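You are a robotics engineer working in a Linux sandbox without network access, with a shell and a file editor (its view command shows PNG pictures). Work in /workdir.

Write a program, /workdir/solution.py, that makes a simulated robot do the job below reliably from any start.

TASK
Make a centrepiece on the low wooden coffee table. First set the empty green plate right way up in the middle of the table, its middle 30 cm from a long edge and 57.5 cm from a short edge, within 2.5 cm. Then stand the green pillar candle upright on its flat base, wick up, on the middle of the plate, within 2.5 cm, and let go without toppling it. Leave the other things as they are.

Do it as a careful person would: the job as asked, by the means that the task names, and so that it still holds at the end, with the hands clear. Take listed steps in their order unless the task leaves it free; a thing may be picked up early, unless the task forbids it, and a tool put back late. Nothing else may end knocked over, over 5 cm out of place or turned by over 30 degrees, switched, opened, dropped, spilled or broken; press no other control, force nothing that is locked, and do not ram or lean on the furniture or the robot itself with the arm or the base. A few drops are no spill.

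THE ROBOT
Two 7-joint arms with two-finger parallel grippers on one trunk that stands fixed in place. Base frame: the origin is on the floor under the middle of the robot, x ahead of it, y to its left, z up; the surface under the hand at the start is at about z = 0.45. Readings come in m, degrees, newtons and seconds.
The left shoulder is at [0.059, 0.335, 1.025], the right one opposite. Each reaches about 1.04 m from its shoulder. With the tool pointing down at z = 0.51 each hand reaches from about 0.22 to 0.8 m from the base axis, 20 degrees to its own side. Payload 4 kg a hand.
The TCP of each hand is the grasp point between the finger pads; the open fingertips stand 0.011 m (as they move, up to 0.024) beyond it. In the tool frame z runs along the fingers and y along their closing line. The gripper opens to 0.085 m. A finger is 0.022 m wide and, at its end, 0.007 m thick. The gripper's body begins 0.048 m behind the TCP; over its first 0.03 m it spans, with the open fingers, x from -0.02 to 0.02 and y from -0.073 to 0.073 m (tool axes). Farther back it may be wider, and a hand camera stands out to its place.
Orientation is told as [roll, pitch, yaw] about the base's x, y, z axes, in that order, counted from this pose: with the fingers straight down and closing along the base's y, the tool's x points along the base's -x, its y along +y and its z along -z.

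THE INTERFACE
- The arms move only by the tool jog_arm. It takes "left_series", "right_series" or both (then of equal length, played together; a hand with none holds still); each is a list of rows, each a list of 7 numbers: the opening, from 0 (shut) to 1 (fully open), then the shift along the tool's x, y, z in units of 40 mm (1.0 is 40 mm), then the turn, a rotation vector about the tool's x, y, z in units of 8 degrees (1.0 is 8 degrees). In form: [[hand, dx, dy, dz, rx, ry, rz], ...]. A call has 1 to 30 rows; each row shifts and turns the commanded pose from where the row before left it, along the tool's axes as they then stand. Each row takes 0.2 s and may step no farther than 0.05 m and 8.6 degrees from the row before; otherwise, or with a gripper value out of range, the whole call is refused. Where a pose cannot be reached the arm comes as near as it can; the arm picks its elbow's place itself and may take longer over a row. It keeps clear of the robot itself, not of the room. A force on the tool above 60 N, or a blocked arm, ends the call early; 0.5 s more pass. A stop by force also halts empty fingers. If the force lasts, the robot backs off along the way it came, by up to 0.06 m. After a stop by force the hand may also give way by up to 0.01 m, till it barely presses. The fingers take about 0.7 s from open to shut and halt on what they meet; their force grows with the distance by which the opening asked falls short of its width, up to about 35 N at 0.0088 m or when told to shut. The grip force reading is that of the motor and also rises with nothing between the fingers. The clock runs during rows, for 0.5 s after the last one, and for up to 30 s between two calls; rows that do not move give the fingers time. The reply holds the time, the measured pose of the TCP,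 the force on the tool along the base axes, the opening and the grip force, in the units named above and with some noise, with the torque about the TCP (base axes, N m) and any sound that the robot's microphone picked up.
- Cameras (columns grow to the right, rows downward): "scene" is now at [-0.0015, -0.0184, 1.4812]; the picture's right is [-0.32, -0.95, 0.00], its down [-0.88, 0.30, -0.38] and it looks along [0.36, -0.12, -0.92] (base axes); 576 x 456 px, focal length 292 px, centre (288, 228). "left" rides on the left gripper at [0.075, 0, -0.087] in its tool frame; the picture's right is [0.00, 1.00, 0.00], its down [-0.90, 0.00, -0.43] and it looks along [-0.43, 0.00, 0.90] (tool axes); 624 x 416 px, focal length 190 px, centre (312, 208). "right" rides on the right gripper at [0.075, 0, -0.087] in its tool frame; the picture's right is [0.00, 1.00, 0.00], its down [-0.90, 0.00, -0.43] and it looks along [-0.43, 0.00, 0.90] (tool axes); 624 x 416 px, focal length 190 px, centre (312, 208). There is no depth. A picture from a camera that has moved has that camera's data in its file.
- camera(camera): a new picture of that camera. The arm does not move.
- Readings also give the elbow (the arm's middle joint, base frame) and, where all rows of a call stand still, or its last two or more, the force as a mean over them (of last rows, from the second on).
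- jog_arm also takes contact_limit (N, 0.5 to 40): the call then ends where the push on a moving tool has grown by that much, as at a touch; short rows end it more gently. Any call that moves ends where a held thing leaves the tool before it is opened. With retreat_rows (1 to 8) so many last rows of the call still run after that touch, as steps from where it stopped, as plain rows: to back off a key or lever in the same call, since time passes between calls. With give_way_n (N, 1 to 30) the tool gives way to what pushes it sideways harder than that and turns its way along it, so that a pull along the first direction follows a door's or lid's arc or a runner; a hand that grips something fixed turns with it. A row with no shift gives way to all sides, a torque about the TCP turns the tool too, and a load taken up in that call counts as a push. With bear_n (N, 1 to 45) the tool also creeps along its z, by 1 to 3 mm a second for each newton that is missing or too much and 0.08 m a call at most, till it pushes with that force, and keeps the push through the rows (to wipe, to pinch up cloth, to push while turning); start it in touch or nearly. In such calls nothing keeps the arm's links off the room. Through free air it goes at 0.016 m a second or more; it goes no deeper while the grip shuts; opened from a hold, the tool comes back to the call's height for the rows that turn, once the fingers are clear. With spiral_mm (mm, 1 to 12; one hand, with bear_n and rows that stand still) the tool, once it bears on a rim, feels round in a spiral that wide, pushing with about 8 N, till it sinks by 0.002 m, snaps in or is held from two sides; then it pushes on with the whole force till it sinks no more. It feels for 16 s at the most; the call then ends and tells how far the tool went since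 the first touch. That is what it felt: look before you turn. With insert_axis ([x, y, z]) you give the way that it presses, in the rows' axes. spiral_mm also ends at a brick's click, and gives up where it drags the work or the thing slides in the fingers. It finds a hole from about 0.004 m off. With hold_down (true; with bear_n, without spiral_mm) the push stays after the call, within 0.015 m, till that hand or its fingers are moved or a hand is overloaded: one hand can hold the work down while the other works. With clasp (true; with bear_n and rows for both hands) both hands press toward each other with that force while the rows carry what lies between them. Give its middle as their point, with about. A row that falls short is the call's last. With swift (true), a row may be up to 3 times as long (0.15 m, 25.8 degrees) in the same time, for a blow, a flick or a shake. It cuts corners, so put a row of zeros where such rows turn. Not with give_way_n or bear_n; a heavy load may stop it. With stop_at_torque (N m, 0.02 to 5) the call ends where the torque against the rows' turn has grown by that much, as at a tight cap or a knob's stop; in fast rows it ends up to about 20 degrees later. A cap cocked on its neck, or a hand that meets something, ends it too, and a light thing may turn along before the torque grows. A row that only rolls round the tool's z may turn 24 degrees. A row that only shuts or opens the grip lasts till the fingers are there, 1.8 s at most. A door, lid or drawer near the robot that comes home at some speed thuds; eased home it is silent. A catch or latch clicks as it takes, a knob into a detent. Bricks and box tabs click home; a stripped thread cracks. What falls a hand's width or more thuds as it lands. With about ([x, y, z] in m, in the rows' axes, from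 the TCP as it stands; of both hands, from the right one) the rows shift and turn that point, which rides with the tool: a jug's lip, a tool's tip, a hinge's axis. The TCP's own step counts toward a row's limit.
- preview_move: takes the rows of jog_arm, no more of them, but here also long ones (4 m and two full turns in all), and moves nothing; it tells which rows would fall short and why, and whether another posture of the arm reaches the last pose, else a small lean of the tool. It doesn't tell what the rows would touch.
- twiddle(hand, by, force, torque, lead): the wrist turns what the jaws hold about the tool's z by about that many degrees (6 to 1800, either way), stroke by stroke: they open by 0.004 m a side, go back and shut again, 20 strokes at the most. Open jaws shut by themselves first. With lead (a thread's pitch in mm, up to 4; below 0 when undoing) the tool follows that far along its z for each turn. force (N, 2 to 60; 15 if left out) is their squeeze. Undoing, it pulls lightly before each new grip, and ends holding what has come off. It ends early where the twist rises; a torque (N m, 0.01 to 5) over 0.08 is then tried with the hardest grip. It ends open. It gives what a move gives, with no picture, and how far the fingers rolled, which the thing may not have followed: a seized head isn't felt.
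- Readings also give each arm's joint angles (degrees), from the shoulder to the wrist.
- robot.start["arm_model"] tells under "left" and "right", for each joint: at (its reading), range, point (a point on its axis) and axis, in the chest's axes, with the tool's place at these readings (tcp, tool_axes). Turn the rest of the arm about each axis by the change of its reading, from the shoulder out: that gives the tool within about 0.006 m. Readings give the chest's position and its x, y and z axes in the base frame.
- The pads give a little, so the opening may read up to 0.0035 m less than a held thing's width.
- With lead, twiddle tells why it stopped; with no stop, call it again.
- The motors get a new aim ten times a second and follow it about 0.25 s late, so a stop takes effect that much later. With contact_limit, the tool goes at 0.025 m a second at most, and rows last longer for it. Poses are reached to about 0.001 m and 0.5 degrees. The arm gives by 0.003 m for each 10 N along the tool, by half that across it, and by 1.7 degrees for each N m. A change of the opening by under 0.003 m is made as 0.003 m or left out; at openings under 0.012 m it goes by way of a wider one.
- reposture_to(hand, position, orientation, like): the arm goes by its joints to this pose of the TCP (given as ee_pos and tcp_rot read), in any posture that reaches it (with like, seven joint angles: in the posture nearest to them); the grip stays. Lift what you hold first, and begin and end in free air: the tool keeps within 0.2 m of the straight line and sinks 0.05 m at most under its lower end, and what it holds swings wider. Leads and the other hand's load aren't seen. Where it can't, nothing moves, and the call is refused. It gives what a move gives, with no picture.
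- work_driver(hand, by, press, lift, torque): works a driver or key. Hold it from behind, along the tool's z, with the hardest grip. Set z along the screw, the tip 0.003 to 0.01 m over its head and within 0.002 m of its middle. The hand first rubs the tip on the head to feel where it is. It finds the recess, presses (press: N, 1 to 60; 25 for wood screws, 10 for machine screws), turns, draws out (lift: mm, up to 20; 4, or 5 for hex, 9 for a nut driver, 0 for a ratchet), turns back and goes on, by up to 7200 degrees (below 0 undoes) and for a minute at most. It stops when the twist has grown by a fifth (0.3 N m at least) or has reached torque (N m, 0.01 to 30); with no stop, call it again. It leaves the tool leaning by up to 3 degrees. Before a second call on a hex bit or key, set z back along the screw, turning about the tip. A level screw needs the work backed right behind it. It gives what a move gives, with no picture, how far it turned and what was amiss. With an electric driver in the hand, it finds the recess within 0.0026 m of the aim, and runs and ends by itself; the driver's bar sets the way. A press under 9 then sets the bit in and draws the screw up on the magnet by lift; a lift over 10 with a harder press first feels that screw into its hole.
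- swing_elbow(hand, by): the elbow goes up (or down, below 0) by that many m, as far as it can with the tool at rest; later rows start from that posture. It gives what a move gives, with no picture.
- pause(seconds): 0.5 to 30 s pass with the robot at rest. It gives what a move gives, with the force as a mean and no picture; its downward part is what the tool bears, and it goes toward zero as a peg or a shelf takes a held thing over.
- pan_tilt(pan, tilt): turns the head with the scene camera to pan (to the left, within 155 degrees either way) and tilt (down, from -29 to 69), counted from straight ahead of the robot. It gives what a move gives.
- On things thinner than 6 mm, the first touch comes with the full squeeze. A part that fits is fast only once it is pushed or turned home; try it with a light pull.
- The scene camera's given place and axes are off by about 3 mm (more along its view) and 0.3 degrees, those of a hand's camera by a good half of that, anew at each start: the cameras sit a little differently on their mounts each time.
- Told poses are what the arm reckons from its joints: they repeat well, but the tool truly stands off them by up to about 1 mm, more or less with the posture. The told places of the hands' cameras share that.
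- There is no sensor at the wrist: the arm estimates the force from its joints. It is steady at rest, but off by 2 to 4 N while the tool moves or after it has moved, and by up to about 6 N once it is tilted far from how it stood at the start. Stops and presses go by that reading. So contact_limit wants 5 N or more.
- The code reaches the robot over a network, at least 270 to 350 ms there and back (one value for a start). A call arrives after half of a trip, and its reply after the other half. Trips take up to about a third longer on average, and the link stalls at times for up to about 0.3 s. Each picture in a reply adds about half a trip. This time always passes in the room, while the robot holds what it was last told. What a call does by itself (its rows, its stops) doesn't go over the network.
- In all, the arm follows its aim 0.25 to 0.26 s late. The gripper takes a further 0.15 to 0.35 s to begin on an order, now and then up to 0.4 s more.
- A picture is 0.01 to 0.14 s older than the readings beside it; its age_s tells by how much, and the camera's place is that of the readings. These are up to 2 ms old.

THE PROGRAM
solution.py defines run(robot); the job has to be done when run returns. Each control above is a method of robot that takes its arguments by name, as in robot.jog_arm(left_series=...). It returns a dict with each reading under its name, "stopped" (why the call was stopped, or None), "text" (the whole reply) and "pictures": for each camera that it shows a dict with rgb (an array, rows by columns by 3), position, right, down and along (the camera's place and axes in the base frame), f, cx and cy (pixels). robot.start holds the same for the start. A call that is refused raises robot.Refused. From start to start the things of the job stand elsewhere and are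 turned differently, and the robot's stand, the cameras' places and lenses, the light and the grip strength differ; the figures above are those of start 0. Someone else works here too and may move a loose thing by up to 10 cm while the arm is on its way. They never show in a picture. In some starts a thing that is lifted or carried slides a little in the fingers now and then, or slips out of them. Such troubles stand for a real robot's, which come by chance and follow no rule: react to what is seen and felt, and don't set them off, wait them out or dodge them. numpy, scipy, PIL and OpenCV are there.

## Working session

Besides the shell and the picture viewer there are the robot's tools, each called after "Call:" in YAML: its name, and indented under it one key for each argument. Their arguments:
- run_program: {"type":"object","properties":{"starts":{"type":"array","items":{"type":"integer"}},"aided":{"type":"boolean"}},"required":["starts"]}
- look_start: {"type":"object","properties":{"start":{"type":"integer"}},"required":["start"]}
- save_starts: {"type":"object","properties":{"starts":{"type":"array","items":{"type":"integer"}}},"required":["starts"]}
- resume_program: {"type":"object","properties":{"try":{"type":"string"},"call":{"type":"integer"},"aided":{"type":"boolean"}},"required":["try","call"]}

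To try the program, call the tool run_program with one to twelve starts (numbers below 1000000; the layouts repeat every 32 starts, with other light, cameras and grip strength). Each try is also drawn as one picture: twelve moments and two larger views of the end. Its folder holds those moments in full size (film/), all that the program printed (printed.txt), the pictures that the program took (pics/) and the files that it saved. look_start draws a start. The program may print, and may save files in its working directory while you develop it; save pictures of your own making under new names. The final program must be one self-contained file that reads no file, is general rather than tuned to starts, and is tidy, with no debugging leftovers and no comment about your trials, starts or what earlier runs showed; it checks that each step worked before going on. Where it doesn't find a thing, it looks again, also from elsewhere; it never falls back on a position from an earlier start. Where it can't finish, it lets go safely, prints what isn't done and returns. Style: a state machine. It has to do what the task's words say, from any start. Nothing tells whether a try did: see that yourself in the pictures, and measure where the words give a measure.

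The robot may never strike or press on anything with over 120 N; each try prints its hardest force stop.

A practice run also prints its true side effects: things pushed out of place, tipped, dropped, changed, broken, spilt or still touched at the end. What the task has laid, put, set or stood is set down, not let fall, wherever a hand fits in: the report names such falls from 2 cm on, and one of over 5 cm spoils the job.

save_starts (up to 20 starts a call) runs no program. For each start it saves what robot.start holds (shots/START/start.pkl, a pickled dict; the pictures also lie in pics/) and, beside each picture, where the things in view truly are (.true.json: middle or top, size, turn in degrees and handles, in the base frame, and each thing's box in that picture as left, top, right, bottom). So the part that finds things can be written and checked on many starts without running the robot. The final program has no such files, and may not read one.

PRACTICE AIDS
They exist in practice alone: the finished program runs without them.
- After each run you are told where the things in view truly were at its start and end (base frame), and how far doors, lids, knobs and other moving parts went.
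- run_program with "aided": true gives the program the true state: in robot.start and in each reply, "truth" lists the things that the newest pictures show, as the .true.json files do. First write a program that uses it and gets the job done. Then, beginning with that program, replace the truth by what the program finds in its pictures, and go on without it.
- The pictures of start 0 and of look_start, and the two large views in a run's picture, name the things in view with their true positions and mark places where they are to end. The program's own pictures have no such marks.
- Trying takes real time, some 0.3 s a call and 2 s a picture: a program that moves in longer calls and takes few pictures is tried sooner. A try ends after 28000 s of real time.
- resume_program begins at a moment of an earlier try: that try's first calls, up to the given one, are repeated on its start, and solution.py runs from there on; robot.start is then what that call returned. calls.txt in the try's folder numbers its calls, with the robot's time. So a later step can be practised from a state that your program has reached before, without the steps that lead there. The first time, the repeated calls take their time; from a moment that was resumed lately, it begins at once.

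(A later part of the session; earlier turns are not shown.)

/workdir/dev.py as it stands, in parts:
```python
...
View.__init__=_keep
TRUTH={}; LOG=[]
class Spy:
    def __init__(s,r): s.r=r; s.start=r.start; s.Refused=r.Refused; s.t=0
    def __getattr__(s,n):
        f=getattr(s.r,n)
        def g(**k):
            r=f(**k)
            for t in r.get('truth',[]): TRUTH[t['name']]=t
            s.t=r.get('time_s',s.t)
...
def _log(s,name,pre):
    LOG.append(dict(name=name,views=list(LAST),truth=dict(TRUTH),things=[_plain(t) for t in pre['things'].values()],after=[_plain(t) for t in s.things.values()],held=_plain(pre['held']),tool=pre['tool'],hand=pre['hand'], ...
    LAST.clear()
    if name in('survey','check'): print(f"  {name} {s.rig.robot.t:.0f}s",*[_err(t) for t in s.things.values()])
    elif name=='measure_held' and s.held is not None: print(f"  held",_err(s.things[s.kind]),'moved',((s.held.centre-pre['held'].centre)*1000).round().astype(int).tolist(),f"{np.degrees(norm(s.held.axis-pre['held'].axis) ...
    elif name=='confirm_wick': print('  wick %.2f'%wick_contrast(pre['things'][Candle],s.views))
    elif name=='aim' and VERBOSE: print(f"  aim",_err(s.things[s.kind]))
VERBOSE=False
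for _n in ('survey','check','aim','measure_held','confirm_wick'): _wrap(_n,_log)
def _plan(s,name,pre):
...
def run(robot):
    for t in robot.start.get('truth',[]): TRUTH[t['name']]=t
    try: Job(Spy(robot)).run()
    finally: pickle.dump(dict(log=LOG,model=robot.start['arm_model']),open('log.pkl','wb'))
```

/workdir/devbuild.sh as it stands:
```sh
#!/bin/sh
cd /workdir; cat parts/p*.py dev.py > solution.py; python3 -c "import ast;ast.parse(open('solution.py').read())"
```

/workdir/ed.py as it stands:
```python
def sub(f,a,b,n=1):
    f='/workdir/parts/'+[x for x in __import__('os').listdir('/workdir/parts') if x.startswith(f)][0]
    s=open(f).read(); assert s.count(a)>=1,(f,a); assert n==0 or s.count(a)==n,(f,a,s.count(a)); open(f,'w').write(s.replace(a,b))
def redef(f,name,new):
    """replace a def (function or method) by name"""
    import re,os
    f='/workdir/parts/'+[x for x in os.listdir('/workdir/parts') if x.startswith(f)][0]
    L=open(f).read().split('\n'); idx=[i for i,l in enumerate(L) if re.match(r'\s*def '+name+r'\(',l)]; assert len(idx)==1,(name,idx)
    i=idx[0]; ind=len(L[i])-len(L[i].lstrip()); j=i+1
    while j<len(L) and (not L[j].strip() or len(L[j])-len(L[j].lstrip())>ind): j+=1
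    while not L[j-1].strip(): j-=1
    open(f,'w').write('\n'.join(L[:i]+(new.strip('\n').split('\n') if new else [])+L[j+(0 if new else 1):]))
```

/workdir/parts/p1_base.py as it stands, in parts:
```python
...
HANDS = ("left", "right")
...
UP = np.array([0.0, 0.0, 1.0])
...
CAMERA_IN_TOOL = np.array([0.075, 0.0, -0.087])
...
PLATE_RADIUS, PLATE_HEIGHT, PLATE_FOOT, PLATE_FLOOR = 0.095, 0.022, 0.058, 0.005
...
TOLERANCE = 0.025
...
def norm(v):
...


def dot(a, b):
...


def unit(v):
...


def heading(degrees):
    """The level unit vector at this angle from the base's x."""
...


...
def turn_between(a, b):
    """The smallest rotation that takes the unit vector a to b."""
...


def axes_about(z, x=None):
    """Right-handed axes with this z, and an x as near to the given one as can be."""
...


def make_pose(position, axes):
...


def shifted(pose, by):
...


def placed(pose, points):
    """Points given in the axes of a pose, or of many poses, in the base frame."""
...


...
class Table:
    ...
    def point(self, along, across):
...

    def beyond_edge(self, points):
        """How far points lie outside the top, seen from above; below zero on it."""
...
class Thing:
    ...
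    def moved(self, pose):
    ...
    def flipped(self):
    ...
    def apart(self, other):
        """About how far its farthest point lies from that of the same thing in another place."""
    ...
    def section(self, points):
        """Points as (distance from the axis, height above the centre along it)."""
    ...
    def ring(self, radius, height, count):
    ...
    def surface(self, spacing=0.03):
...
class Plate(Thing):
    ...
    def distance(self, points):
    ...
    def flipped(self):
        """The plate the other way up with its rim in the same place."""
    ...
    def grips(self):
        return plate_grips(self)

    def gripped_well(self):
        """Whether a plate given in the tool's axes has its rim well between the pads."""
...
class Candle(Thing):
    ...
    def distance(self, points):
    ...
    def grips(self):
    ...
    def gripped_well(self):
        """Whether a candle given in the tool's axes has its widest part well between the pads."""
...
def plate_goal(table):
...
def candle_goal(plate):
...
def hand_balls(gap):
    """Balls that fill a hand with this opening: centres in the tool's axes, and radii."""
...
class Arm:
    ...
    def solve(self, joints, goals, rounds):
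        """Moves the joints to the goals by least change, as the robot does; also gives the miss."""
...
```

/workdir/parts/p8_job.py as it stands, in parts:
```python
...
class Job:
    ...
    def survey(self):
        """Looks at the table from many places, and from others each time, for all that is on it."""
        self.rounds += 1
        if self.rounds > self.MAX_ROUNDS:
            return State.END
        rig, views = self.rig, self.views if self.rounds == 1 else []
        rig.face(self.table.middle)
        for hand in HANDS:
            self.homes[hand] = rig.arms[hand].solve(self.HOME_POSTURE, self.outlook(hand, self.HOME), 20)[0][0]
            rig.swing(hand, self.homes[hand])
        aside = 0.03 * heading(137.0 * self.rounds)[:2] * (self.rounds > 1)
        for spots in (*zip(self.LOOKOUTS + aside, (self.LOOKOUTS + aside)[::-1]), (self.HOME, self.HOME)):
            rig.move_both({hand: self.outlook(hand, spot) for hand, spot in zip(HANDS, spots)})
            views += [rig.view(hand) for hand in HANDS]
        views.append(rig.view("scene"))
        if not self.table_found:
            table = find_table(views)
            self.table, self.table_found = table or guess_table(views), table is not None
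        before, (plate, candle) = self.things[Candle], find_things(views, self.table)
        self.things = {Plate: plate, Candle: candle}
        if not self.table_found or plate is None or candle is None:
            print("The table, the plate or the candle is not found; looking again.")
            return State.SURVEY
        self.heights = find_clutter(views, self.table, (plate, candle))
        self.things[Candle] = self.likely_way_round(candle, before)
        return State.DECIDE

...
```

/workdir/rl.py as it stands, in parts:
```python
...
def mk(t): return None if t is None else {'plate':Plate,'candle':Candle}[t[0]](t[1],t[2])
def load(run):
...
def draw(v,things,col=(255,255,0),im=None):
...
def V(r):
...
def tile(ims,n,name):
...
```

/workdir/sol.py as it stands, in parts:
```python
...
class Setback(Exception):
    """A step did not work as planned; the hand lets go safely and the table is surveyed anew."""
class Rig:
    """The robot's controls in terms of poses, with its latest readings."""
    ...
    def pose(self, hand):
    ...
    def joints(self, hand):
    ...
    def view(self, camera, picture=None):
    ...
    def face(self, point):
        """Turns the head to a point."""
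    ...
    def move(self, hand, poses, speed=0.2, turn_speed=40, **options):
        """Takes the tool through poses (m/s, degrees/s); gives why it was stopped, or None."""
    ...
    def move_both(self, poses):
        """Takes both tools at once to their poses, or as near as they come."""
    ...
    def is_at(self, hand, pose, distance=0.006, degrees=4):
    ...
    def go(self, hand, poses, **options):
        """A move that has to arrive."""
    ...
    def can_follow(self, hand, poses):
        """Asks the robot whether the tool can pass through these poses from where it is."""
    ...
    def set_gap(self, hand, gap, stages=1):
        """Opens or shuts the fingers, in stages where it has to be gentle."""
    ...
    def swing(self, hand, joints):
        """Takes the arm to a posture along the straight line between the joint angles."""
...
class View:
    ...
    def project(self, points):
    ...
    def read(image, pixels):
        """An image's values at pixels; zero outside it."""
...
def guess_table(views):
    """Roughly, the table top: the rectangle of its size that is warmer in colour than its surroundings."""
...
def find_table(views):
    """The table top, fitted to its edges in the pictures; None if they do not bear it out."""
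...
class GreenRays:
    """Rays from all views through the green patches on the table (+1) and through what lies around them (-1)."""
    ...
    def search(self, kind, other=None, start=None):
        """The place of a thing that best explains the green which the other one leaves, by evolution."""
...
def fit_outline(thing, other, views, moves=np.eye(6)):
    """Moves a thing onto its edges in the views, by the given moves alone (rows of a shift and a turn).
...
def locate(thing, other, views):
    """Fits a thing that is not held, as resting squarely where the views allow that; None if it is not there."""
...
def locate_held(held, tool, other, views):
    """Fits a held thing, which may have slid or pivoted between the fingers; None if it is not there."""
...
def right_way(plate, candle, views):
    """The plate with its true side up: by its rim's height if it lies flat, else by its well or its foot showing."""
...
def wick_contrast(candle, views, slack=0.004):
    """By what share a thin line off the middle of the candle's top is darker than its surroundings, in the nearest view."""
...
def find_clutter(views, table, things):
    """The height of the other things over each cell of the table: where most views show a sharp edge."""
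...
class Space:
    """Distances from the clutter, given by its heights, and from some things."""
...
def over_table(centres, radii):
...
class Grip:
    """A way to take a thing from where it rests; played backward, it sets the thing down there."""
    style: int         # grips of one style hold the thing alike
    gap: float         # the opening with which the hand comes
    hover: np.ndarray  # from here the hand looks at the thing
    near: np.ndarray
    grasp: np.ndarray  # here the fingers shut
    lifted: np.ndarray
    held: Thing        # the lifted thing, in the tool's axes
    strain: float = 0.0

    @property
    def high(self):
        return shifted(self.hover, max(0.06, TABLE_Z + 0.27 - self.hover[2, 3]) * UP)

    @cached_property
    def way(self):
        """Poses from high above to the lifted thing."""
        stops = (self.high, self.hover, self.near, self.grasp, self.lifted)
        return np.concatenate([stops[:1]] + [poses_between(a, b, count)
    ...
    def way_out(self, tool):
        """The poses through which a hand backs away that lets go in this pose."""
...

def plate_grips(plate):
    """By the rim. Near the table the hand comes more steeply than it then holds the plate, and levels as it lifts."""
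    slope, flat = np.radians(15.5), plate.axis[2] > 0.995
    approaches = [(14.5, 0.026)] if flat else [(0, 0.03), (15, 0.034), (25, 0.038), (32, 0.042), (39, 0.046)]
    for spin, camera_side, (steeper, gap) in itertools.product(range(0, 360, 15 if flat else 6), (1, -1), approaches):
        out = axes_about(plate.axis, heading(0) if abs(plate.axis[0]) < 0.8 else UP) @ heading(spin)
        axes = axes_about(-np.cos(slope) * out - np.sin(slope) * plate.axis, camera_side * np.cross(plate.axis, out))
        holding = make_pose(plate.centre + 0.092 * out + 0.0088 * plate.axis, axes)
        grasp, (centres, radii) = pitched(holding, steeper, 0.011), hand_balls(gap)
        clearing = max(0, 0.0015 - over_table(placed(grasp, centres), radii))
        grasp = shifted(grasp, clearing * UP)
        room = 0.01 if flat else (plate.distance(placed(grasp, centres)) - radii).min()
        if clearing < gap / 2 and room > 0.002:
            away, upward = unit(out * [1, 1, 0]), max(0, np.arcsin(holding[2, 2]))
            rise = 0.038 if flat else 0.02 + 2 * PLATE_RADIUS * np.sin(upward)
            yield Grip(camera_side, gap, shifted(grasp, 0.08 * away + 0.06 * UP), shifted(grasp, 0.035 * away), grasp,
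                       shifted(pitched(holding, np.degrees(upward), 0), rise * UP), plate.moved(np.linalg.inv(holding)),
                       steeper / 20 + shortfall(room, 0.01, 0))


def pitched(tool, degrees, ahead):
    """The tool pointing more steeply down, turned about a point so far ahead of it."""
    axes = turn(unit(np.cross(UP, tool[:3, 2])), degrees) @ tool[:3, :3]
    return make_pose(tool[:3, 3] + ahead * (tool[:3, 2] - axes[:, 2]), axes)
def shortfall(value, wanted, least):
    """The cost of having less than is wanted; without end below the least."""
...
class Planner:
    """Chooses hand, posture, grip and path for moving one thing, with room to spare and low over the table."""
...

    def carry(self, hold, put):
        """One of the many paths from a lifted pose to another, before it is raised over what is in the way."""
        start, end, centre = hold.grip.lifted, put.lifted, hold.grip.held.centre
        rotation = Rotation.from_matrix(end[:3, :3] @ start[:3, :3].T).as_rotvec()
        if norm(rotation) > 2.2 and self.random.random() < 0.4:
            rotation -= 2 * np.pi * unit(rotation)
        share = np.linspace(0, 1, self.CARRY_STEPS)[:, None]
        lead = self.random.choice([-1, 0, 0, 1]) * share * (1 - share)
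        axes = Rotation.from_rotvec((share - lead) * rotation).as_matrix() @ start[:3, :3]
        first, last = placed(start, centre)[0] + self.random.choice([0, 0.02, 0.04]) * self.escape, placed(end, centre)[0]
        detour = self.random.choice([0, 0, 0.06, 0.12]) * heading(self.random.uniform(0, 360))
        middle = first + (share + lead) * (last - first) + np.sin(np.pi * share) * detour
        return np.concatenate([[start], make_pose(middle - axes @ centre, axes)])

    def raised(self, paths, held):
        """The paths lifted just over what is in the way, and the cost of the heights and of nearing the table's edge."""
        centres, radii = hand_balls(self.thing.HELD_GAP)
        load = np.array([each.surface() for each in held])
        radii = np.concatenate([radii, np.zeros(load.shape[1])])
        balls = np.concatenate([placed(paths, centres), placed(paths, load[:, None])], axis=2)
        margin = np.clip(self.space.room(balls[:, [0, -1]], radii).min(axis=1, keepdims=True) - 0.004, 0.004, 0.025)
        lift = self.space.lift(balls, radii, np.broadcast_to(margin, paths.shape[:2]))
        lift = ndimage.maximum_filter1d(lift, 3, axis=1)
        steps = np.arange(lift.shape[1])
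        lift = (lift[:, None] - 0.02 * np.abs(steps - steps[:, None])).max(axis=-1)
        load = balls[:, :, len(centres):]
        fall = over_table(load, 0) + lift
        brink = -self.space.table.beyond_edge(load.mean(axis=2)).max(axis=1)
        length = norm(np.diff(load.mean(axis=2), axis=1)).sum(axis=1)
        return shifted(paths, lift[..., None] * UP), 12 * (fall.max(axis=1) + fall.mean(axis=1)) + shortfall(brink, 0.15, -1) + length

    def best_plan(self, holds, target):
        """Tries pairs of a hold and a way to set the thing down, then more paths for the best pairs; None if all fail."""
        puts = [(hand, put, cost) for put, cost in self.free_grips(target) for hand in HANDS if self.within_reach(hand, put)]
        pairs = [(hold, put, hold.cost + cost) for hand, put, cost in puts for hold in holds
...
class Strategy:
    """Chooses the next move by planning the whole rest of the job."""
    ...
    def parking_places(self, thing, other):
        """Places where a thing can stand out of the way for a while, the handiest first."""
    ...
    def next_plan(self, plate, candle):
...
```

```bash
cd /workdir
python3 - <<'E'
from rl import *
L=load('019_start6'); e=L[0]; p,c=[mk(t) for t in e['after']]; tb=Table(*e['table']); H=e['heights']
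print(p,c); n=-p.axis; print('up-slope az',np.degrees(np.arctan2(-n[1],-n[0])))
print({k:v.get('centre') for k,v in e['truth'].items()})
rim=p.ring(0.095,0.01,24); d=rim-p.centre; az=np.degrees(np.arctan2(d[:,1],d[:,0])); o=np.argsort(az)
print([(int(az[i]),int((rim[i,2]-.45)*1000),int(c.distance(rim[i:i+1])[0]*1000)) for i in o])
ims=[]
for k in (3,5,6,8,9,12):
    v=V(e['views'][k-3] if len(e['views'])<14 else e['views'][k]); im=draw(v,[p,c]); cc=v.project(p.centre); s=int(0.22*v.focal/norm(p.centre-v.eye))
    M=np.array([[200/s,0,200-200/s*cc[0]],[0,200/s,200-200/s*cc[1]]]); ims.append(cv2.warpAffine(v.raw[0]['rgb'],M,(400,400),flags=cv2.INTER_CUBIC))
tile(ims,3,'v/t.png')
E
```

```text
Plate(centre=array([ 0.65713453, -0.04688954,  0.4975239 ]), axis=array([ 0.34888188, -0.04936337, -0.93586574])) Candle(centre=array([ 0.72849197, -0.02572135,  0.483     ]), axis=array([-6.14215561e-01, -7.89138292e-01,  5.55247715e-10]))
up-slope az -8.053334776632184
{'side plate': [0.658, -0.048, 0.495], 'coffee table top': None, 'pillar candle': [0.73, -0.028, 0.482], 'lever nutcracker lever': [0.212, -0.395, 0.62], 'food can': [0.822, 0.072, 0.504]}
[(-178, 5, 96), (-162, 7, 95), (-146, 12, 94), (-130, 18, 92), (-116, 25, 91), (-101, 34, 85), (-87, 43, 73), (-73, 51, 56), (-59, 59, 40), (-44, 65, 28), (-29, 69, 27), (-14, 71, 23), (0, 71, 14), (16, 68, 4), (31, 64, 0), (45, 58, 8), (59, 50, 25), (73, 41, 46), (87, 33, 65), (102, 24, 81), (116, 17, 93), (132, 11, 99), (148, 6, 99), (164, 4, 98)]
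```

View /workdir/v/t.png

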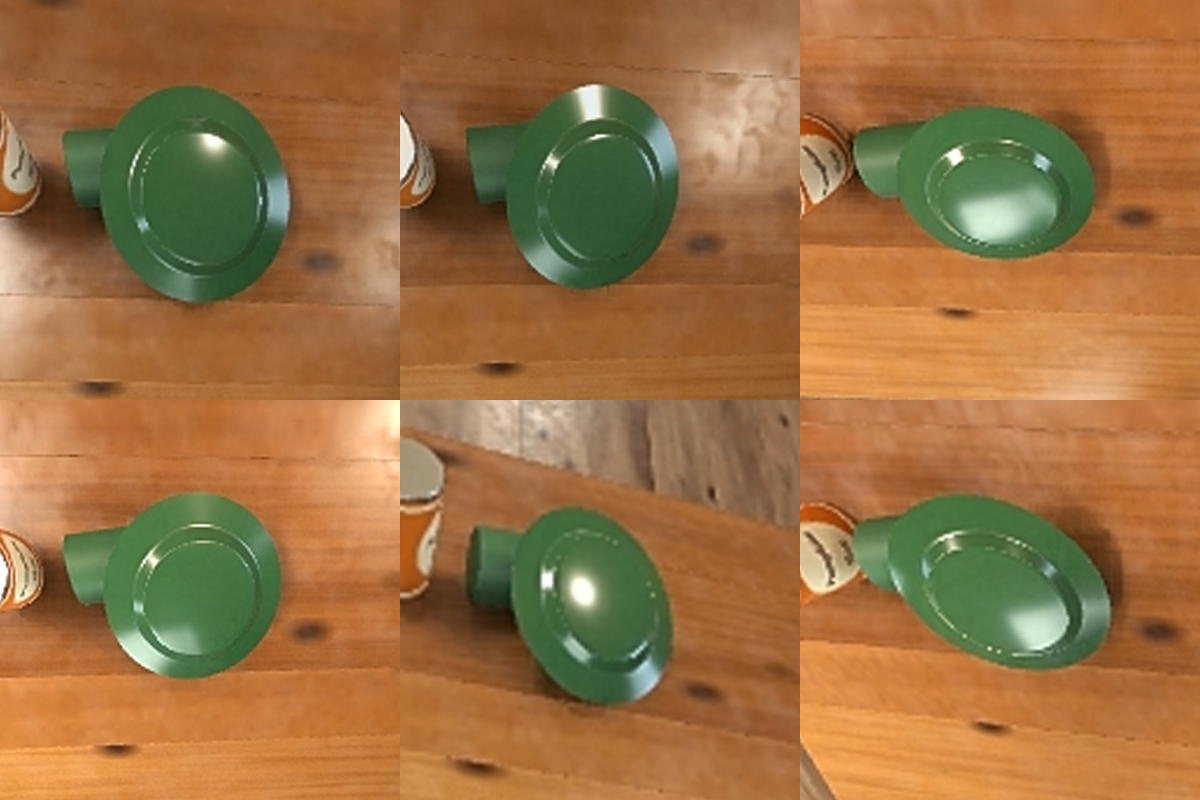

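```bash
cd /workdir && python3 - <<'E'
from rl import *
L=load('019_start6')
for i in (3,7,11,15,19,23,27):
    e=L[i]; r=e['readings']; tool=e['tool']; g=r['right_finger_gap']; c,rad=hand_balls(g); P=placed(tool,c); h=P[:,2]-rad-.45
    o=np.argsort(h)[:3]; print(i,g,r['right_contact_force'],r['right_torque'],'tcp h',round(tool[2,3]-.45,4),'axes z',tool[2,:3].round(2),[(c[k].round(3).tolist(),round(h[k]*1000,1)) for k in o[:2]])
E
```

```text
3 0.0455 [-4.7, -7.2, 7.9] [-0.45, -0.03, -0.27] tcp h 0.0433 axes z [-0.38  0.86 -0.33] [([0.008, -0.041, -0.026], np.float64(2.5)), ([0.008, -0.049, -0.052], np.float64(3.8))]
7 0.0452 [-5.0, -4.2, 8.9] [-0.71, -0.2, -0.09] tcp h 0.0438 axes z [ 0.38 -0.87 -0.32] [([-0.008, 0.041, -0.026], np.float64(2.7)), ([-0.008, 0.049, -0.051], np.float64(3.7))]
11 0.0455 [-5.1, -5.2, 9.0] [-0.8, -0.07, -0.24] tcp h 0.0436 axes z [ 0.38 -0.87 -0.32] [([-0.008, 0.041, -0.026], np.float64(2.5)), ([-0.008, 0.049, -0.052], np.float64(3.6))]
15 0.0455 [-3.4, -4.3, 6.3] [-0.32, -0.1, -0.14] tcp h 0.0436 axes z [-0.37  0.87 -0.33] [([0.008, -0.041, -0.026], np.float64(2.6)), ([0.008, -0.049, -0.052], np.float64(3.8))]
19 0.0455 [-3.9, -5.0, 6.2] [-0.45, -0.09, -0.21] tcp h 0.0438 axes z [-0.37  0.87 -0.32] [([0.008, -0.041, -0.026], np.float64(2.6)), ([0.008, -0.049, -0.052], np.float64(3.7))]
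23 0.0455 [-6.0, -5.2, 8.5] [-0.49, -0.02, -0.45] tcp h 0.0436 axes z [ 0.37 -0.87 -0.33] [([-0.008, 0.041, -0.026], np.float64(2.6)), ([-0.008, 0.049, -0.052], np.float64(3.8))]
27 0.0425 [-1.8, -2.9, 2.4] [-0.4, -0.18, -0.07] tcp h 0.0471 axes z [-0.39  0.89 -0.24] [([0.008, -0.057, -0.077], np.float64(0.9)), ([0.008, -0.048, -0.051], np.float64(2.6))]
```

```bash
cd /workdir && python3 - <<'E'
from ed import *
# grips
sub('p6','''    strain: float = 0.0
''','''    strain: float = 0.0
    cradle: float = 0.0  # if given, the thing is lifted loosely in this opening, and only then squeezed
''')
redef('p6','plate_grips','''
def plate_grips(plate):
    """By the rim. Near the table the hand comes more steeply than it then holds the plate, and levels as it lifts.

    A leaning plate is cradled until then, since a squeeze would lever it down on what it leans on.
    """
    slope, flat = np.radians(15.5), plate.axis[2] > 0.995
    approaches = [(14.5, 0.026)] if flat else [(0, 0.03), (15, 0.034), (25, 0.04), (35, 0.044), (42, 0.046), (48, 0.05)]
    for spin, camera_side, (steeper, gap) in itertools.product(range(0, 360, 15 if flat else 6), (1, -1), approaches):
        out = axes_about(plate.axis, heading(0) if abs(plate.axis[0]) < 0.8 else UP) @ heading(spin)
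        axes = axes_about(-np.cos(slope) * out - np.sin(slope) * plate.axis, camera_side * np.cross(plate.axis, out))
        holding = make_pose(plate.centre + 0.092 * out + 0.0088 * plate.axis, axes)
        grasp, (centres, radii) = pitched(holding, steeper, 0.011), hand_balls(gap)
        clearing = max(0, (0.0015 if flat else 0.007) - over_table(placed(grasp, centres), radii))
        grasp = shifted(grasp, clearing * UP)
        room = 0.01 if flat else (plate.distance(placed(grasp, centres)) - radii).min()
        if clearing < gap / 2 and room > 0.002:
            away, upward = unit(out * [1, 1, 0]), max(0, np.arcsin(holding[2, 2]))
            rise = 0.038 if flat else 0.025 + 2 * PLATE_RADIUS * np.sin(upward)
            yield Grip(camera_side, gap, shifted(grasp, 0.08 * away + 0.06 * UP), shifted(grasp, 0.035 * away), grasp,
                       shifted(pitched(holding, np.degrees(upward), 0), rise * UP), plate.moved(np.linalg.inv(holding)),
                       steeper / 20 + shortfall(room, 0.01, 0), 0 if flat else 0.7 * gap)
''')
E
cat > t_six2.py <<'E'
from rl import *
e=load('019_start6')[0]; p,c=[mk(t) for t in e['after']]
for g in p.grips():
    z=g.grasp[:3,2]; az=np.degrees(np.arctan2(z[1],z[0])); d=g.grasp[:3,3]-p.centre
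    if g.style==1 and (55<az<100 or -110<az<-70):
        cc,r=hand_balls(g.gap); P=placed(g.grasp,cc); room=p.distance(P)-r; k=room.argmin()
        print(f"az{az:.0f} el{-np.degrees(np.arcsin(z[2])):.0f} gap{g.gap} rimaz{np.degrees(np.arctan2(d[1],d[0])):.0f} h{g.grasp[2,3]-.45:.3f} room{room.min():.4f} {cc[k].round(3)} sect{p.section(g.grasp[:3,3]).round(3)} strain{g.strain:.1f} lift h{g.lifted[2,3]-.45:.3f}")
E
python3 t_six2.py
```

```text
az95 el14 gap0.04 rimaz-88 h0.055 room0.0083 [-0.006 -0.026  0.004] sect[ 0.093 -0.001] strain1.3 lift h0.107
az95 el24 gap0.044 rimaz-88 h0.051 room0.0091 [-0.006  0.027  0.015] sect[0.092 0.003] strain1.8 lift h0.107
az95 el31 gap0.046 rimaz-88 h0.052 room0.0065 [-0.006  0.028  0.015] sect[0.091 0.001] strain2.5 lift h0.107
az95 el37 gap0.05 rimaz-88 h0.053 room0.0049 [-0.006  0.03   0.015] sect[0.091 0.   ] strain3.2 lift h0.107
az90 el11 gap0.04 rimaz-94 h0.058 room0.0024 [-0.006 -0.026  0.004] sect[ 0.093 -0.007] strain3.0 lift h0.110
az90 el21 gap0.044 rimaz-94 h0.047 room0.0092 [-0.006  0.027  0.015] sect[0.092 0.003] strain1.8 lift h0.110
az90 el28 gap0.046 rimaz-94 h0.049 room0.0065 [-0.006  0.028  0.015] sect[0.091 0.001] strain2.5 lift h0.110
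az90 el34 gap0.05 rimaz-94 h0.050 room0.0049 [-0.006  0.03   0.015] sect[0.091 0.   ] strain3.2 lift h0.110
az84 el19 gap0.044 rimaz-99 h0.047 room0.0104 [-0.006 -0.027  0.003] sect[ 0.092 -0.001] strain1.8 lift h0.114
az84 el26 gap0.046 rimaz-99 h0.045 room0.0065 [-0.006  0.028  0.015] sect[0.091 0.001] strain2.5 lift h0.114
az84 el32 gap0.05 rimaz-99 h0.046 room0.0050 [-0.006  0.03   0.015] sect[0.091 0.   ] strain3.2 lift h0.114
az79 el17 gap0.044 rimaz-105 h0.049 room0.0059 [-0.006 -0.027  0.003] sect[ 0.091 -0.005] strain2.3 lift h0.117
az79 el24 gap0.046 rimaz-105 h0.045 room0.0087 [-0.006  0.028  0.015] sect[ 0.091 -0.002] strain2.1 lift h0.117
az79 el30 gap0.05 rimaz-105 h0.046 room0.0077 [-0.006  0.03   0.015] sect[ 0.09  -0.003] strain2.6 lift h0.117
az73 el22 gap0.046 rimaz-111 h0.046 room0.0061 [-0.006 -0.028  0.003] sect[ 0.091 -0.006] strain2.6 lift h0.120
az73 el28 gap0.05 rimaz-111 h0.047 room0.0081 [-0.006 -0.03   0.003] sect[ 0.09  -0.006] strain2.5 lift h0.120
az67 el26 gap0.05 rimaz-116 h0.047 room0.0053 [-0.006 -0.03   0.003] sect[ 0.089 -0.009] strain3.1 lift h0.124
az61 el24 gap0.05 rimaz-122 h0.047 room0.0027 [-0.006 -0.03   0.003] sect[ 0.089 -0.012] strain4.0 lift h0.127
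az-78 el24 gap0.05 rimaz105 h0.047 room0.0030 [ 0.006 -0.03   0.003] sect[ 0.089 -0.012] strain3.9 lift h0.126
az-84 el20 gap0.046 rimaz99 h0.048 room0.0024 [ 0.006 -0.028  0.003] sect[ 0.09 -0.01] strain3.8 lift h0.123
az-84 el26 gap0.05 rimaz99 h0.047 room0.0056 [ 0.006 -0.03   0.003] sect[ 0.09  -0.009] strain3.0 lift h0.123
az-90 el22 gap0.046 rimaz94 h0.046 room0.0066 [ 0.006 -0.028  0.003] sect[ 0.091 -0.005] strain2.4 lift h0.120
az-90 el28 gap0.05 rimaz94 h0.047 room0.0084 [ 0.006 -0.03   0.003] sect[ 0.09  -0.006] strain2.5 lift h0.120
az-96 el17 gap0.044 rimaz88 h0.049 room0.0065 [ 0.006 -0.027  0.003] sect[ 0.091 -0.004] strain2.1 lift h0.117
az-96 el24 gap0.046 rimaz88 h0.045 room0.0084 [0.006 0.028 0.015] sect[ 0.091 -0.001] strain2.2 lift h0.117
az-96 el30 gap0.05 rimaz88 h0.046 room0.0073 [0.006 0.03  0.015] sect[ 0.09  -0.002] strain2.6 lift h0.117
az-101 el20 gap0.044 rimaz82 h0.047 room0.0109 [ 0.006 -0.027  0.003] sect[ 0.092 -0.   ] strain1.8 lift h0.113
az-101 el27 gap0.046 rimaz82 h0.046 room0.0065 [0.006 0.028 0.015] sect[0.091 0.001] strain2.5 lift h0.113
az-101 el33 gap0.05 rimaz83 h0.047 room0.0049 [0.006 0.03  0.015] sect[0.091 0.   ] strain3.2 lift h0.113
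az-107 el12 gap0.04 rimaz77 h0.057 room0.0032 [ 0.006 -0.026  0.004] sect[ 0.093 -0.006] strain2.7 lift h0.110
az-107 el22 gap0.044 rimaz77 h0.048 room0.0092 [0.006 0.027 0.015] sect[0.092 0.003] strain1.8 lift h0.110
az-107 el29 gap0.046 rimaz77 h0.049 room0.0065 [0.006 0.028 0.015] sect[0.091 0.001] strain2.5 lift h0.110
az-107 el35 gap0.05 rimaz77 h0.050 room0.0049 [0.006 0.03  0.015] sect[0.091 0.   ] strain3.2 lift h0.110
```

```bash
cd /workdir && python3 - <<'E'
from ed import *
sub('p6','''            rise = 0.038 if flat else 0.025 + 2 * PLATE_RADIUS * np.sin(upward)
''','''            rise = 0.038 * UP if flat else (0.025 + 2 * PLATE_RADIUS * np.sin(upward)) * UP - 0.04 * upward * away
''')
sub('p6','np.degrees(upward), 0), rise * UP)','np.degrees(upward), 0), rise)')
redef('p6','carry','''
    def carry(self, hold, put):
        """One of the many paths from a lifted pose to another, before it is raised over what is in the way."""
        start, end, centre = hold.grip.lifted, put.lifted, hold.grip.held.centre
        rotation, dip = Rotation.from_matrix(end[:3, :3] @ start[:3, :3].T).as_rotvec(), 0
        if norm(rotation) > 2.2:
            rotation -= self.random.choice([0, 2 * np.pi], p=[0.6, 0.4]) * unit(rotation)
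            dip = self.random.choice([0, 1.0, 1.3])  # lets a thing hang under the hand while it is turned over
        share = np.linspace(0, 1, self.CARRY_STEPS)[:, None]
        lead, bow = self.random.choice([-1, 0, 0, 1]) * share * (1 - share), np.sin(np.pi * share)
        axes = Rotation.from_rotvec((share - lead) * rotation).as_matrix() @ start[:3, :3]
        axes = Rotation.from_rotvec(dip * bow * np.cross(UP, axes[..., 2])).as_matrix() @ axes
        first, last = placed(start, centre)[0] + self.random.choice([0, 0.02, 0.04]) * self.escape, placed(end, centre)[0]
        detour = self.random.choice([0, 0, 0.06, 0.12]) * heading(self.random.uniform(0, 360))
        middle = first + (share + lead) * (last - first) + bow * detour
        return np.concatenate([[start], make_pose(middle - axes @ centre, axes)])
''')
redef('p6','raised','''
    def raised(self, paths, held):
        """The paths lifted just over what is in the way, and their cost: how easily and how badly the load may fall."""
        centres, radii = hand_balls(self.thing.HELD_GAP)
        load = np.array([each.surface() for each in held])
        radii = np.concatenate([radii, np.zeros(load.shape[1])])
        balls = np.concatenate([placed(paths, centres), placed(paths, load[:, None])], axis=2)
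        margin = np.clip(self.space.room(balls[:, [0, -1]], radii).min(axis=1, keepdims=True) - 0.004, 0.004, 0.025)
        lift = self.space.lift(balls, radii, np.broadcast_to(margin, paths.shape[:2]))
        lift = ndimage.maximum_filter1d(lift, 3, axis=1)
        steps = np.arange(lift.shape[1])
        lift = (lift[:, None] - 0.02 * np.abs(steps - steps[:, None])).max(axis=-1)
        load = balls[:, :, len(centres):]
        middle, fall = load.mean(axis=2), over_table(load, 0) + lift
        brink = -self.space.table.beyond_edge(middle).max(axis=1)
        length = norm(np.diff(middle, axis=1)).sum(axis=1)
        lever = np.abs(dot(np.cross(middle - paths[..., :3, 3], UP), paths[..., :3, 1])).max(axis=1)  # pivots it in the pads
        cost = 12 * (fall.max(axis=1) + fall.mean(axis=1)) + shortfall(brink, 0.15, -1) + 80 * np.maximum(lever - 0.04, 0)
        return shifted(paths, lift[..., None] * UP), cost + length
''')
# survey with priors, no CHECK
redef('p4','find_things','''
def find_things(views, table, plate, candle):
    """The plate and the candle, each None if it is not found; their last known places, if any, are tried among others.

    Which end of the candle has the wick is left open.
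    """
    green = GreenRays(views, table)
    if len(green.seeds) == 0:
        return None, None
    for _ in range(2):
        plate = green.search(Plate, candle, plate)
        candle = green.search(Candle, plate, candle)
    plate = locate(right_way(fit_outline(plate, candle, views)[0], candle, views), candle, views)
    return plate, locate(candle if candle.axis[2] > 0 else candle.flipped(), plate, views)
''')
E
grep -n "check\b\|CHECK" parts/p8_job.py
```

```text
15:    CHECK = "check"
122:    def check(self):
322:        return State.CHECK
```

```bash
cd /workdir && cat > parts/p8_job.py <<'E'


# ---------------------------------------------------------------- the job

class State(enum.Enum):
    """Each state is carried out by the Job's method of that name, which gives the next one."""
    SURVEY = "survey"
    DECIDE = "decide"
    REACH = "reach"
    GRASP = "grasp"
    CARRY = "carry"
    SET_DOWN = "set_down"
    RECOVER = "recover"
    WITHDRAW = "withdraw"
    END = "end"


class Job:
    MAX_SURVEYS, MAX_FRUITLESS = 24, 5
    HOME = (0.52, 0.46)
    LOOKOUTS = np.array([(0.50, 0.10), (0.68, 0.06), (0.68, 0.34), (0.40, 0.52)])
    HOME_POSTURE = np.radians([[0, 30, 0, 90, 0, 55, 0]])

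    def __init__(self, robot):
        self.rig = Rig(robot)
        self.views = [self.rig.view(camera, picture) for camera, picture in robot.start["pictures"].items()]
        self.table, self.table_found = guess_table(self.views), False
        self.things = {Plate: None, Candle: None}
        self.heights = None      # of the clutter
        self.other_end = np.inf  # how much of a wick the candle's other end has shown
        self.homes = {}          # the postures in which the arms rest
        self.failed = []         # holds that did not work
        self.way_out = []        # poses through which the working hand can back away
        self.plan = self.grip = self.held = None
        self.may_divert = False
        self.surveys = self.fruitless = 0

    def run(self):
        state = State.SURVEY
        while state is not State.END:
            try:
                state = getattr(self, state.value)()
            except (Setback, self.rig.robot.Refused) as setback:
                print(f"Setback in {state.name}: {setback}.")
                state = State.SURVEY if self.plan is None or state is State.WITHDRAW else State.RECOVER
        print("Not done: " + "; ".join(self.undone()) + "." if self.undone() else "The centrepiece is made.")

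    # -- what is known

    @property
    def hand(self):
        return self.plan.hold.hand

    @property
    def kind(self):
        return type(self.plan.target)

    @property
    def other_kind(self):
        return Candle if self.kind is Plate else Plate

    def undone(self):
        """What the latest pictures do not show as done, with some of the tolerance kept for their errors."""
        plate, candle = self.things[Plate], self.things[Candle]
        steps = []
        if not (plate and plate.apart(plate_goal(self.table)) < TOLERANCE - 0.007):
            steps.append("the plate is not seen right way up in the middle of the table")
        if not (plate and candle and candle.apart(candle_goal(plate)) < TOLERANCE - 0.007):
            steps.append("the candle is not seen upright on the middle of the plate")
        return steps

    def holding(self):
        width, gap = self.kind.HELD_GAP, self.rig.gap(self.hand)
        return self.rig.opening[self.hand] == 0 and max(0.0012, width - 0.01) < gap < width + 0.008

    # -- looking

    def outlook(self, hand, spot):
        """The pose in which a hand's camera looks across the table from over a spot on its own side."""
        side, table = 1 if hand == "left" else -1, self.table
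        eye = np.array([spot[0], side * spot[1], 0.98])
        across = table.axes[:, 1] * np.sign(dot(table.axes[:, 1], [1, -0.2 * side, 0]))
        abreast = table.point(0.6 * dot(eye - table.middle, table.axes[:, 0]), 0)
        axes = axes_about(unit(unit(abreast + 0.36 * across - eye) + unit(abreast - 0.18 * across - eye)), across)
        return make_pose(eye - axes @ CAMERA_IN_TOOL, axes)

    def look_around(self):
        """Pictures of the table from many places, and from others each time; the arms end at rest."""
        rig, views = self.rig, []
        rig.face(self.table.middle)
        for hand in HANDS:
            self.homes[hand] = rig.arms[hand].solve(self.HOME_POSTURE, self.outlook(hand, self.HOME), 20)[0][0]
            self.go_home(hand)
        lookouts = self.LOOKOUTS + 0.03 * heading(137.0 * self.surveys)[:2] * (self.surveys > 1)
        for spots in (*zip(lookouts, lookouts[::-1]), (self.HOME, self.HOME)):
            rig.move_both({hand: self.outlook(hand, spot) for hand, spot in zip(HANDS, spots)})
            views += [rig.view(hand) for hand in HANDS]
        return views + [rig.view("scene")]

    def survey(self):
        """Finds the table and all that is on it."""
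        self.plan = None
        self.surveys += 1
        self.fruitless += 1
        if self.surveys > self.MAX_SURVEYS or self.fruitless > self.MAX_FRUITLESS:
            return State.END
        views = self.look_around() + (self.views if self.surveys == 1 else [])
        if not self.table_found:
            table = find_table(views)
            self.table, self.table_found = table or guess_table(views), table is not None
        before = self.things[Candle]
        plate, candle = find_things(views, self.table, self.things[Plate], before)
        self.things = {Plate: plate, Candle: candle}
        if not (self.table_found and plate and candle):
            print("The table, the plate or the candle is not found.")
            return State.SURVEY
        self.heights = find_clutter(views, self.table, (plate, candle))
        self.things[Candle] = self.likely_way_round(candle, before)
        return State.DECIDE

    def likely_way_round(self, candle, before):
        """Until the wick is seen from close by, it is taken to be where it was, or else at the end with more room."""
        if before is not None and abs(dot(candle.axis, before.axis)) > 0.7:
            return candle if dot(candle.axis, before.axis) > 0 else candle.flipped()
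        self.other_end = np.inf
        if candle.tilt < 45:
            return candle
        space = Space(self.table, self.heights)
        return max((candle, candle.flipped()), key=lambda each: space.distance(each.centre[None] + 0.09 * each.axis)[0])

    def aim(self):
        """Fits the grip to the thing as it is seen now; raises if it or the other thing has been moved."""
        self.views, planned = self.rig.views(), self.plan.thing
        seen = locate(self.things[self.kind], self.things[self.other_kind], self.views)
        if seen is None or seen.apart(planned) > 0.015:
            raise Setback(f"the {planned.NAME} is no longer where it was")
        self.things[self.kind] = seen
        self.watch_other()
        rotation = turn_between(planned.axis, seen.axis)
        self.grip = self.plan.hold.grip.moved(make_pose(seen.centre - rotation @ planned.centre, rotation))

    def watch_other(self):
        """Raises if the latest pictures show that the thing which is not being moved has left its place."""
        other = self.things[self.other_kind]
        seen, share = fit_outline(other, self.things[self.kind], self.views)
        if share < 0.3 or share > 0.5 and norm(seen.centre - other.centre) > 0.02:
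            raise Setback(f"the {other.NAME} is no longer where it was")

    def confirm_wick(self):
        """Goes on if this end shows a wick, or no less of one than the other end has shown."""
        candle = self.things[Candle]
        contrast = wick_contrast(candle, self.views)
        if contrast < min(0.2, self.other_end - 0.05):
            self.things[Candle], self.other_end = candle.flipped(), contrast
            raise Setback("the wick is not at this end of the candle")

    def measure_held(self):
        """Finds the held thing in the tool's axes anew, since it may have slid or pivoted; tells whether it was seen."""
        self.views, tool = self.rig.views(), self.rig.pose(self.hand)
        seen = locate_held(self.held, tool, self.things[self.other_kind], self.views)
        if seen is not None:
            self.things[self.kind], self.held = seen, seen.moved(np.linalg.inv(tool))
        return seen is not None

    # -- deciding

    def strategy(self):
        return Strategy(self.rig, self.homes, self.table, self.heights, self.failed)

    def decide(self):
        if not self.undone():
            return State.END
        self.plan = self.strategy().next_plan(self.things[Plate], self.things[Candle])
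        if self.plan is None:
            print("No way is found to move the next thing.")
            if self.other_end == np.inf and self.things[Candle].tilt > 45:
                self.things[Candle] = self.things[Candle].flipped()
            return State.SURVEY
        self.grip, self.may_divert, self.fruitless = self.plan.hold.grip, False, 0
        print(f"The {self.hand} hand moves the {self.kind.NAME} to {self.plan.target.centre.round(3)}.")
        return State.REACH

    # -- moving one thing

    def reach(self):
        """Brings the open hand near the thing, aiming anew at each stop."""
        rig, hand, plan = self.rig, self.hand, self.plan
        rig.set_gap(hand, self.grip.gap)
        self.failed.append(plan.hold)
        rig.swing(hand, plan.hold.first_joints)
        rig.go(hand, [self.grip.high])
        if not rig.can_follow(hand, np.concatenate([self.grip.way[1:], plan.carry[1:], plan.put.way[-2::-1]])):
            raise Setback("the arm cannot follow the planned path")
        self.failed.pop()
        self.aim()
        for stop in ("hover", "near"):
            self.way_out.insert(0, rig.pose(hand))
            rig.go(hand, [getattr(self.grip, stop)], speed=0.12)
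            self.aim()
        if self.kind is Candle:
            self.confirm_wick()
        return State.GRASP

    def grasp(self):
        """Takes the thing and lifts it a little."""
        rig, hand, grip = self.rig, self.hand, self.grip
        self.way_out.insert(0, rig.pose(hand))
        self.failed.append(self.plan.hold)
        rig.go(hand, [grip.grasp], contact_limit=10)
        if grip.cradle:
            rig.set_gap(hand, grip.cradle, stages=4)
            self.way_out = grip.way_out(grip.lifted)
            rig.go(hand, [grip.lifted], speed=0.02, turn_speed=6)
        rig.set_gap(hand, 0, stages=6 if grip.cradle else 1)
        if not self.holding():
            raise Setback(f"the fingers did not shut on the {self.kind.NAME}")
        self.held = grip.held
        self.convey([grip.lifted], speed=0.04, turn_speed=15)
        if not (self.measure_held() and self.held.gripped_well()):
            raise Setback(f"the {self.kind.NAME} does not sit well in the fingers")
        self.failed.pop()
        self.may_divert = True
        return State.CARRY

    def convey(self, poses, **options):
        """Moves the held thing; raises unless it is still in the fingers, and arrives or makes the touch asked for."""
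        stopped = self.rig.move(self.hand, poses, **options)
        tool = self.rig.pose(self.hand)
        self.way_out = self.grip.way_out(tool)
        self.things[self.kind] = self.held.moved(tool)
        if not self.holding():
            raise Setback(f"the {self.kind.NAME} has slipped out of the fingers")
        if "contact_limit" not in options and (stopped or not self.rig.is_at(self.hand, poses[-1], 0.02, 10)):
            raise Setback(f"the {self.kind.NAME} did not arrive ({stopped or 'it fell short'})")

    def carry(self):
        """Follows the planned path leg by leg, and higher by as much as the thing has sunk in the fingers."""
        for first in range(0, Planner.CARRY_STEPS, 4):
            leg = self.plan.carry[first:first + 5]
            planned, real = (placed(leg, held.surface())[..., 2].min(axis=1)
                             for held in (self.plan.hold.grip.held, self.held))
            self.convey(shifted(leg, np.maximum(planned - real, 0)[:, None] * UP), speed=0.1, turn_speed=30)
            self.measure_held()
            self.watch_other()
        return State.SET_DOWN

    def set_down(self):
        """Lowers the thing until it rests at its target, and lets go."""
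        target, self.grip = self.plan.target, self.plan.put
        if self.kind is Plate:
            self.lay_plate(target)
        else:
            self.stand_candle(target)
        self.rig.set_gap(self.hand, self.grip.gap, stages=5)
        self.things[self.kind], self.held = target, None
        return State.WITHDRAW

    def lay_plate(self, target):
        offset = (target.centre - self.held.moved(self.grip.lifted).centre) * [1, 1, 0]
        self.grip = self.grip.moved(make_pose(offset, np.eye(3)))
        self.convey([self.grip.lifted], speed=0.06)
        self.convey([self.grip.grasp], speed=0.04, turn_speed=15)

    def stand_candle(self, target):
        for _ in range(3):
            axes = turn_between(self.things[Candle].axis, target.axis) @ self.rig.pose(self.hand)[:3, :3]
            standing = make_pose(target.centre - axes @ self.held.centre, axes)
            self.convey([shifted(standing, 0.012 * UP)], speed=0.06, turn_speed=20)
            self.convey([shifted(standing, -0.008 * UP)], speed=0.012, contact_limit=6)
            self.measure_held()
            candle = self.things[Candle]
            if candle.tilt < 9 and (np.abs(candle.centre - target.centre) < [0.01, 0.01, 0.008]).all():
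                return
        raise Setback("the candle does not come to stand")

    # -- getting clear

    def recover(self):
        """After a setback: a thing still held is stood aside or, failing that, lowered where it is."""
        rig, hand = self.rig, self.hand
        if self.held is not None and self.holding():
            self.measure_held()
            aside, self.may_divert = self.diversion() if self.may_divert else None, False
            if aside is not None:
                self.plan = aside
                return State.CARRY
            drop = over_table(self.things[self.kind].surface(), 0) + 0.005
            rig.move(hand, [shifted(rig.pose(hand), -drop * UP)], speed=0.02, contact_limit=6)
            self.way_out = self.grip.way_out(rig.pose(hand))
        self.held = None
        rig.set_gap(hand, self.grip.gap, stages=5)
        return State.WITHDRAW

    def diversion(self):
        """A plan for standing the held thing aside, with the other thing sought anew; None if there is none."""
        green, thing, other = GreenRays(self.views, self.table), self.things[self.kind], self.things[self.other_kind]
        if len(green.seeds):
            other = locate(green.search(self.other_kind, thing, other), thing, self.views) or other
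            self.things[self.other_kind] = other
        grip = replace(self.plan.hold.grip, lifted=self.rig.pose(self.hand), held=self.held)
        hold = replace(self.plan.hold, grip=grip, joints=self.rig.joints(self.hand), cost=0)
        strategy = self.strategy()
        planner = strategy.planner(thing, other)
        plans = filter(None, (planner.best_plan([hold], place) for place in strategy.parking_places(thing, other)))
        return min(itertools.islice(plans, 4), key=lambda plan: plan.cost, default=None)

    def withdraw(self):
        """Backs the open hand away from the thing, slowly at first."""
        way_out, self.way_out = self.way_out, []
        self.rig.move(self.hand, way_out[:1], speed=0.06)
        self.rig.move(self.hand, way_out[1:])
        return State.SURVEY

    def go_home(self, hand):
        """Swings an arm to its resting posture, from higher up if it cannot from where it is."""
        for _ in range(2):
            try:
                return self.rig.swing(hand, self.homes[hand])
            except Setback:
                self.rig.move(hand, [shifted(self.rig.pose(hand), 0.12 * UP)])


def run(robot):
    Job(robot).run()
E
python3 - <<'E'
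s=open('/workdir/dev.py').read()
s=s.replace("for _n in ('survey','check','aim'","for _n in ('survey','aim'")
s=s.replace("TRUTH={}; LOG=[]","""TRUTH={}; LOG=[]
_print=print; _f=open('dev.txt','w'); BRIEF=[]
def print(*a):
    t=' '.join(map(str,a)); _f.write(t+'\\n'); _f.flush()
    if t.startswith(('The left','The right')): w=t.split(); BRIEF.append(w[1][0].upper()+w[5][0])
    elif t.startswith('Setback'): BRIEF.append('['+t[11:100].replace('the ','')+']')
    elif not t.startswith(' '): BRIEF.append('<'+t[:60]+'>')""")
s=s.replace("finally: pickle.dump(","finally: _print(*BRIEF); pickle.dump(")
s=s.replace("    if name in('survey','check'):","    if name=='survey':")
open('/workdir/dev.py','w').write(s)
E
./devbuild.sh
```

```text
(no output)
```

Call:
run_program:
  starts: [6,38]
  aided: true

```text
start 6: the program ran to its end; ended at 472 s after 288 calls; force stops 0; side effects: none; picture: runs/026_start6/film.png
truly, at the start (base frame, m): side plate middle [0.658, -0.048, 0.495], turned 93.0 degrees; coffee table top top [0.513, -0.124, 0.45], turned -45.0 degrees; pillar candle middle [0.73, -0.028, 0.482], turned -38.0 degrees
truly, at the end (base frame, m): side plate middle [0.518, -0.125, 0.461], turned 55.0 degrees; coffee table top top [0.513, -0.124, 0.45], turned -45.0 degrees; pillar candle middle [0.517, -0.125, 0.515], turned -165.0 degrees; lever nutcracker lever middle [0.212, -0.395, 0.62], turned to 0.0 degrees (shut 0.0, open 75.0)
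truly, parts that move: lever nutcracker lever turns from 0 (shut) to 75 (open) degrees: 0 at the start, 0 to 0 on the way, 0 at the end; television remote power key slides from 0 (shut) to 3 (open) mm: -0 at the start, -0 to -0 on the way, -0 at the end; television remote channel key slides from 0 (shut) to 3 (open) mm: -0 at the start, -0 to -0 on the way, -0 at the end
Rp [REACH: candle is no longer where it was.] Rp [GRASP: fingers did not shut on plate.] Rp Rc [GRASP: candle does not sit well in fingers.] Rc <The centrepiece is made.>

start 38: the program ran to its end; ended at 588 s after 390 calls; force stops 0; side effects: none; picture: runs/026_start38/film.png
truly, at the start (base frame, m): side plate middle [0.658, -0.048, 0.495], turned 93.0 degrees; coffee table top top [0.513, -0.124, 0.45], turned -45.0 degrees; pillar candle middle [0.73, -0.028, 0.482], turned -38.0 degrees
truly, at the end (base frame, m): side plate middle [0.512, -0.126, 0.461], turned 45.0 degrees; coffee table top top [0.513, -0.124, 0.45], turned -45.0 degrees; pillar candle middle [0.51, -0.119, 0.515], turned -121.0 degrees; lever nutcracker lever middle [0.212, -0.395, 0.62], turned to 0.0 degrees (shut 0.0, open 75.0)
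truly, parts that move: lever nutcracker lever turns from 0 (shut) to 75 (open) degrees: 0 at the start, 0 to 0 on the way, 0 at the end; television remote power key slides from 0 (shut) to 3 (open) mm: -0 at the start, -0 to -0 on the way, -0 at the end; television remote channel key slides from 0 (shut) to 3 (open) mm: -0 at the start, -0 to -0 on the way, -0 at the end
Rp [GRASP: plate does not sit well in fingers.] Rp [REACH: plate is no longer where it was.] Rp [REACH: plate is no longer where it was.] Rp [CARRY: plate has slipped out of fingers.] Rp Rc [GRASP: candle does not sit well in fingers.] Rc <The centrepiece is made.>
```

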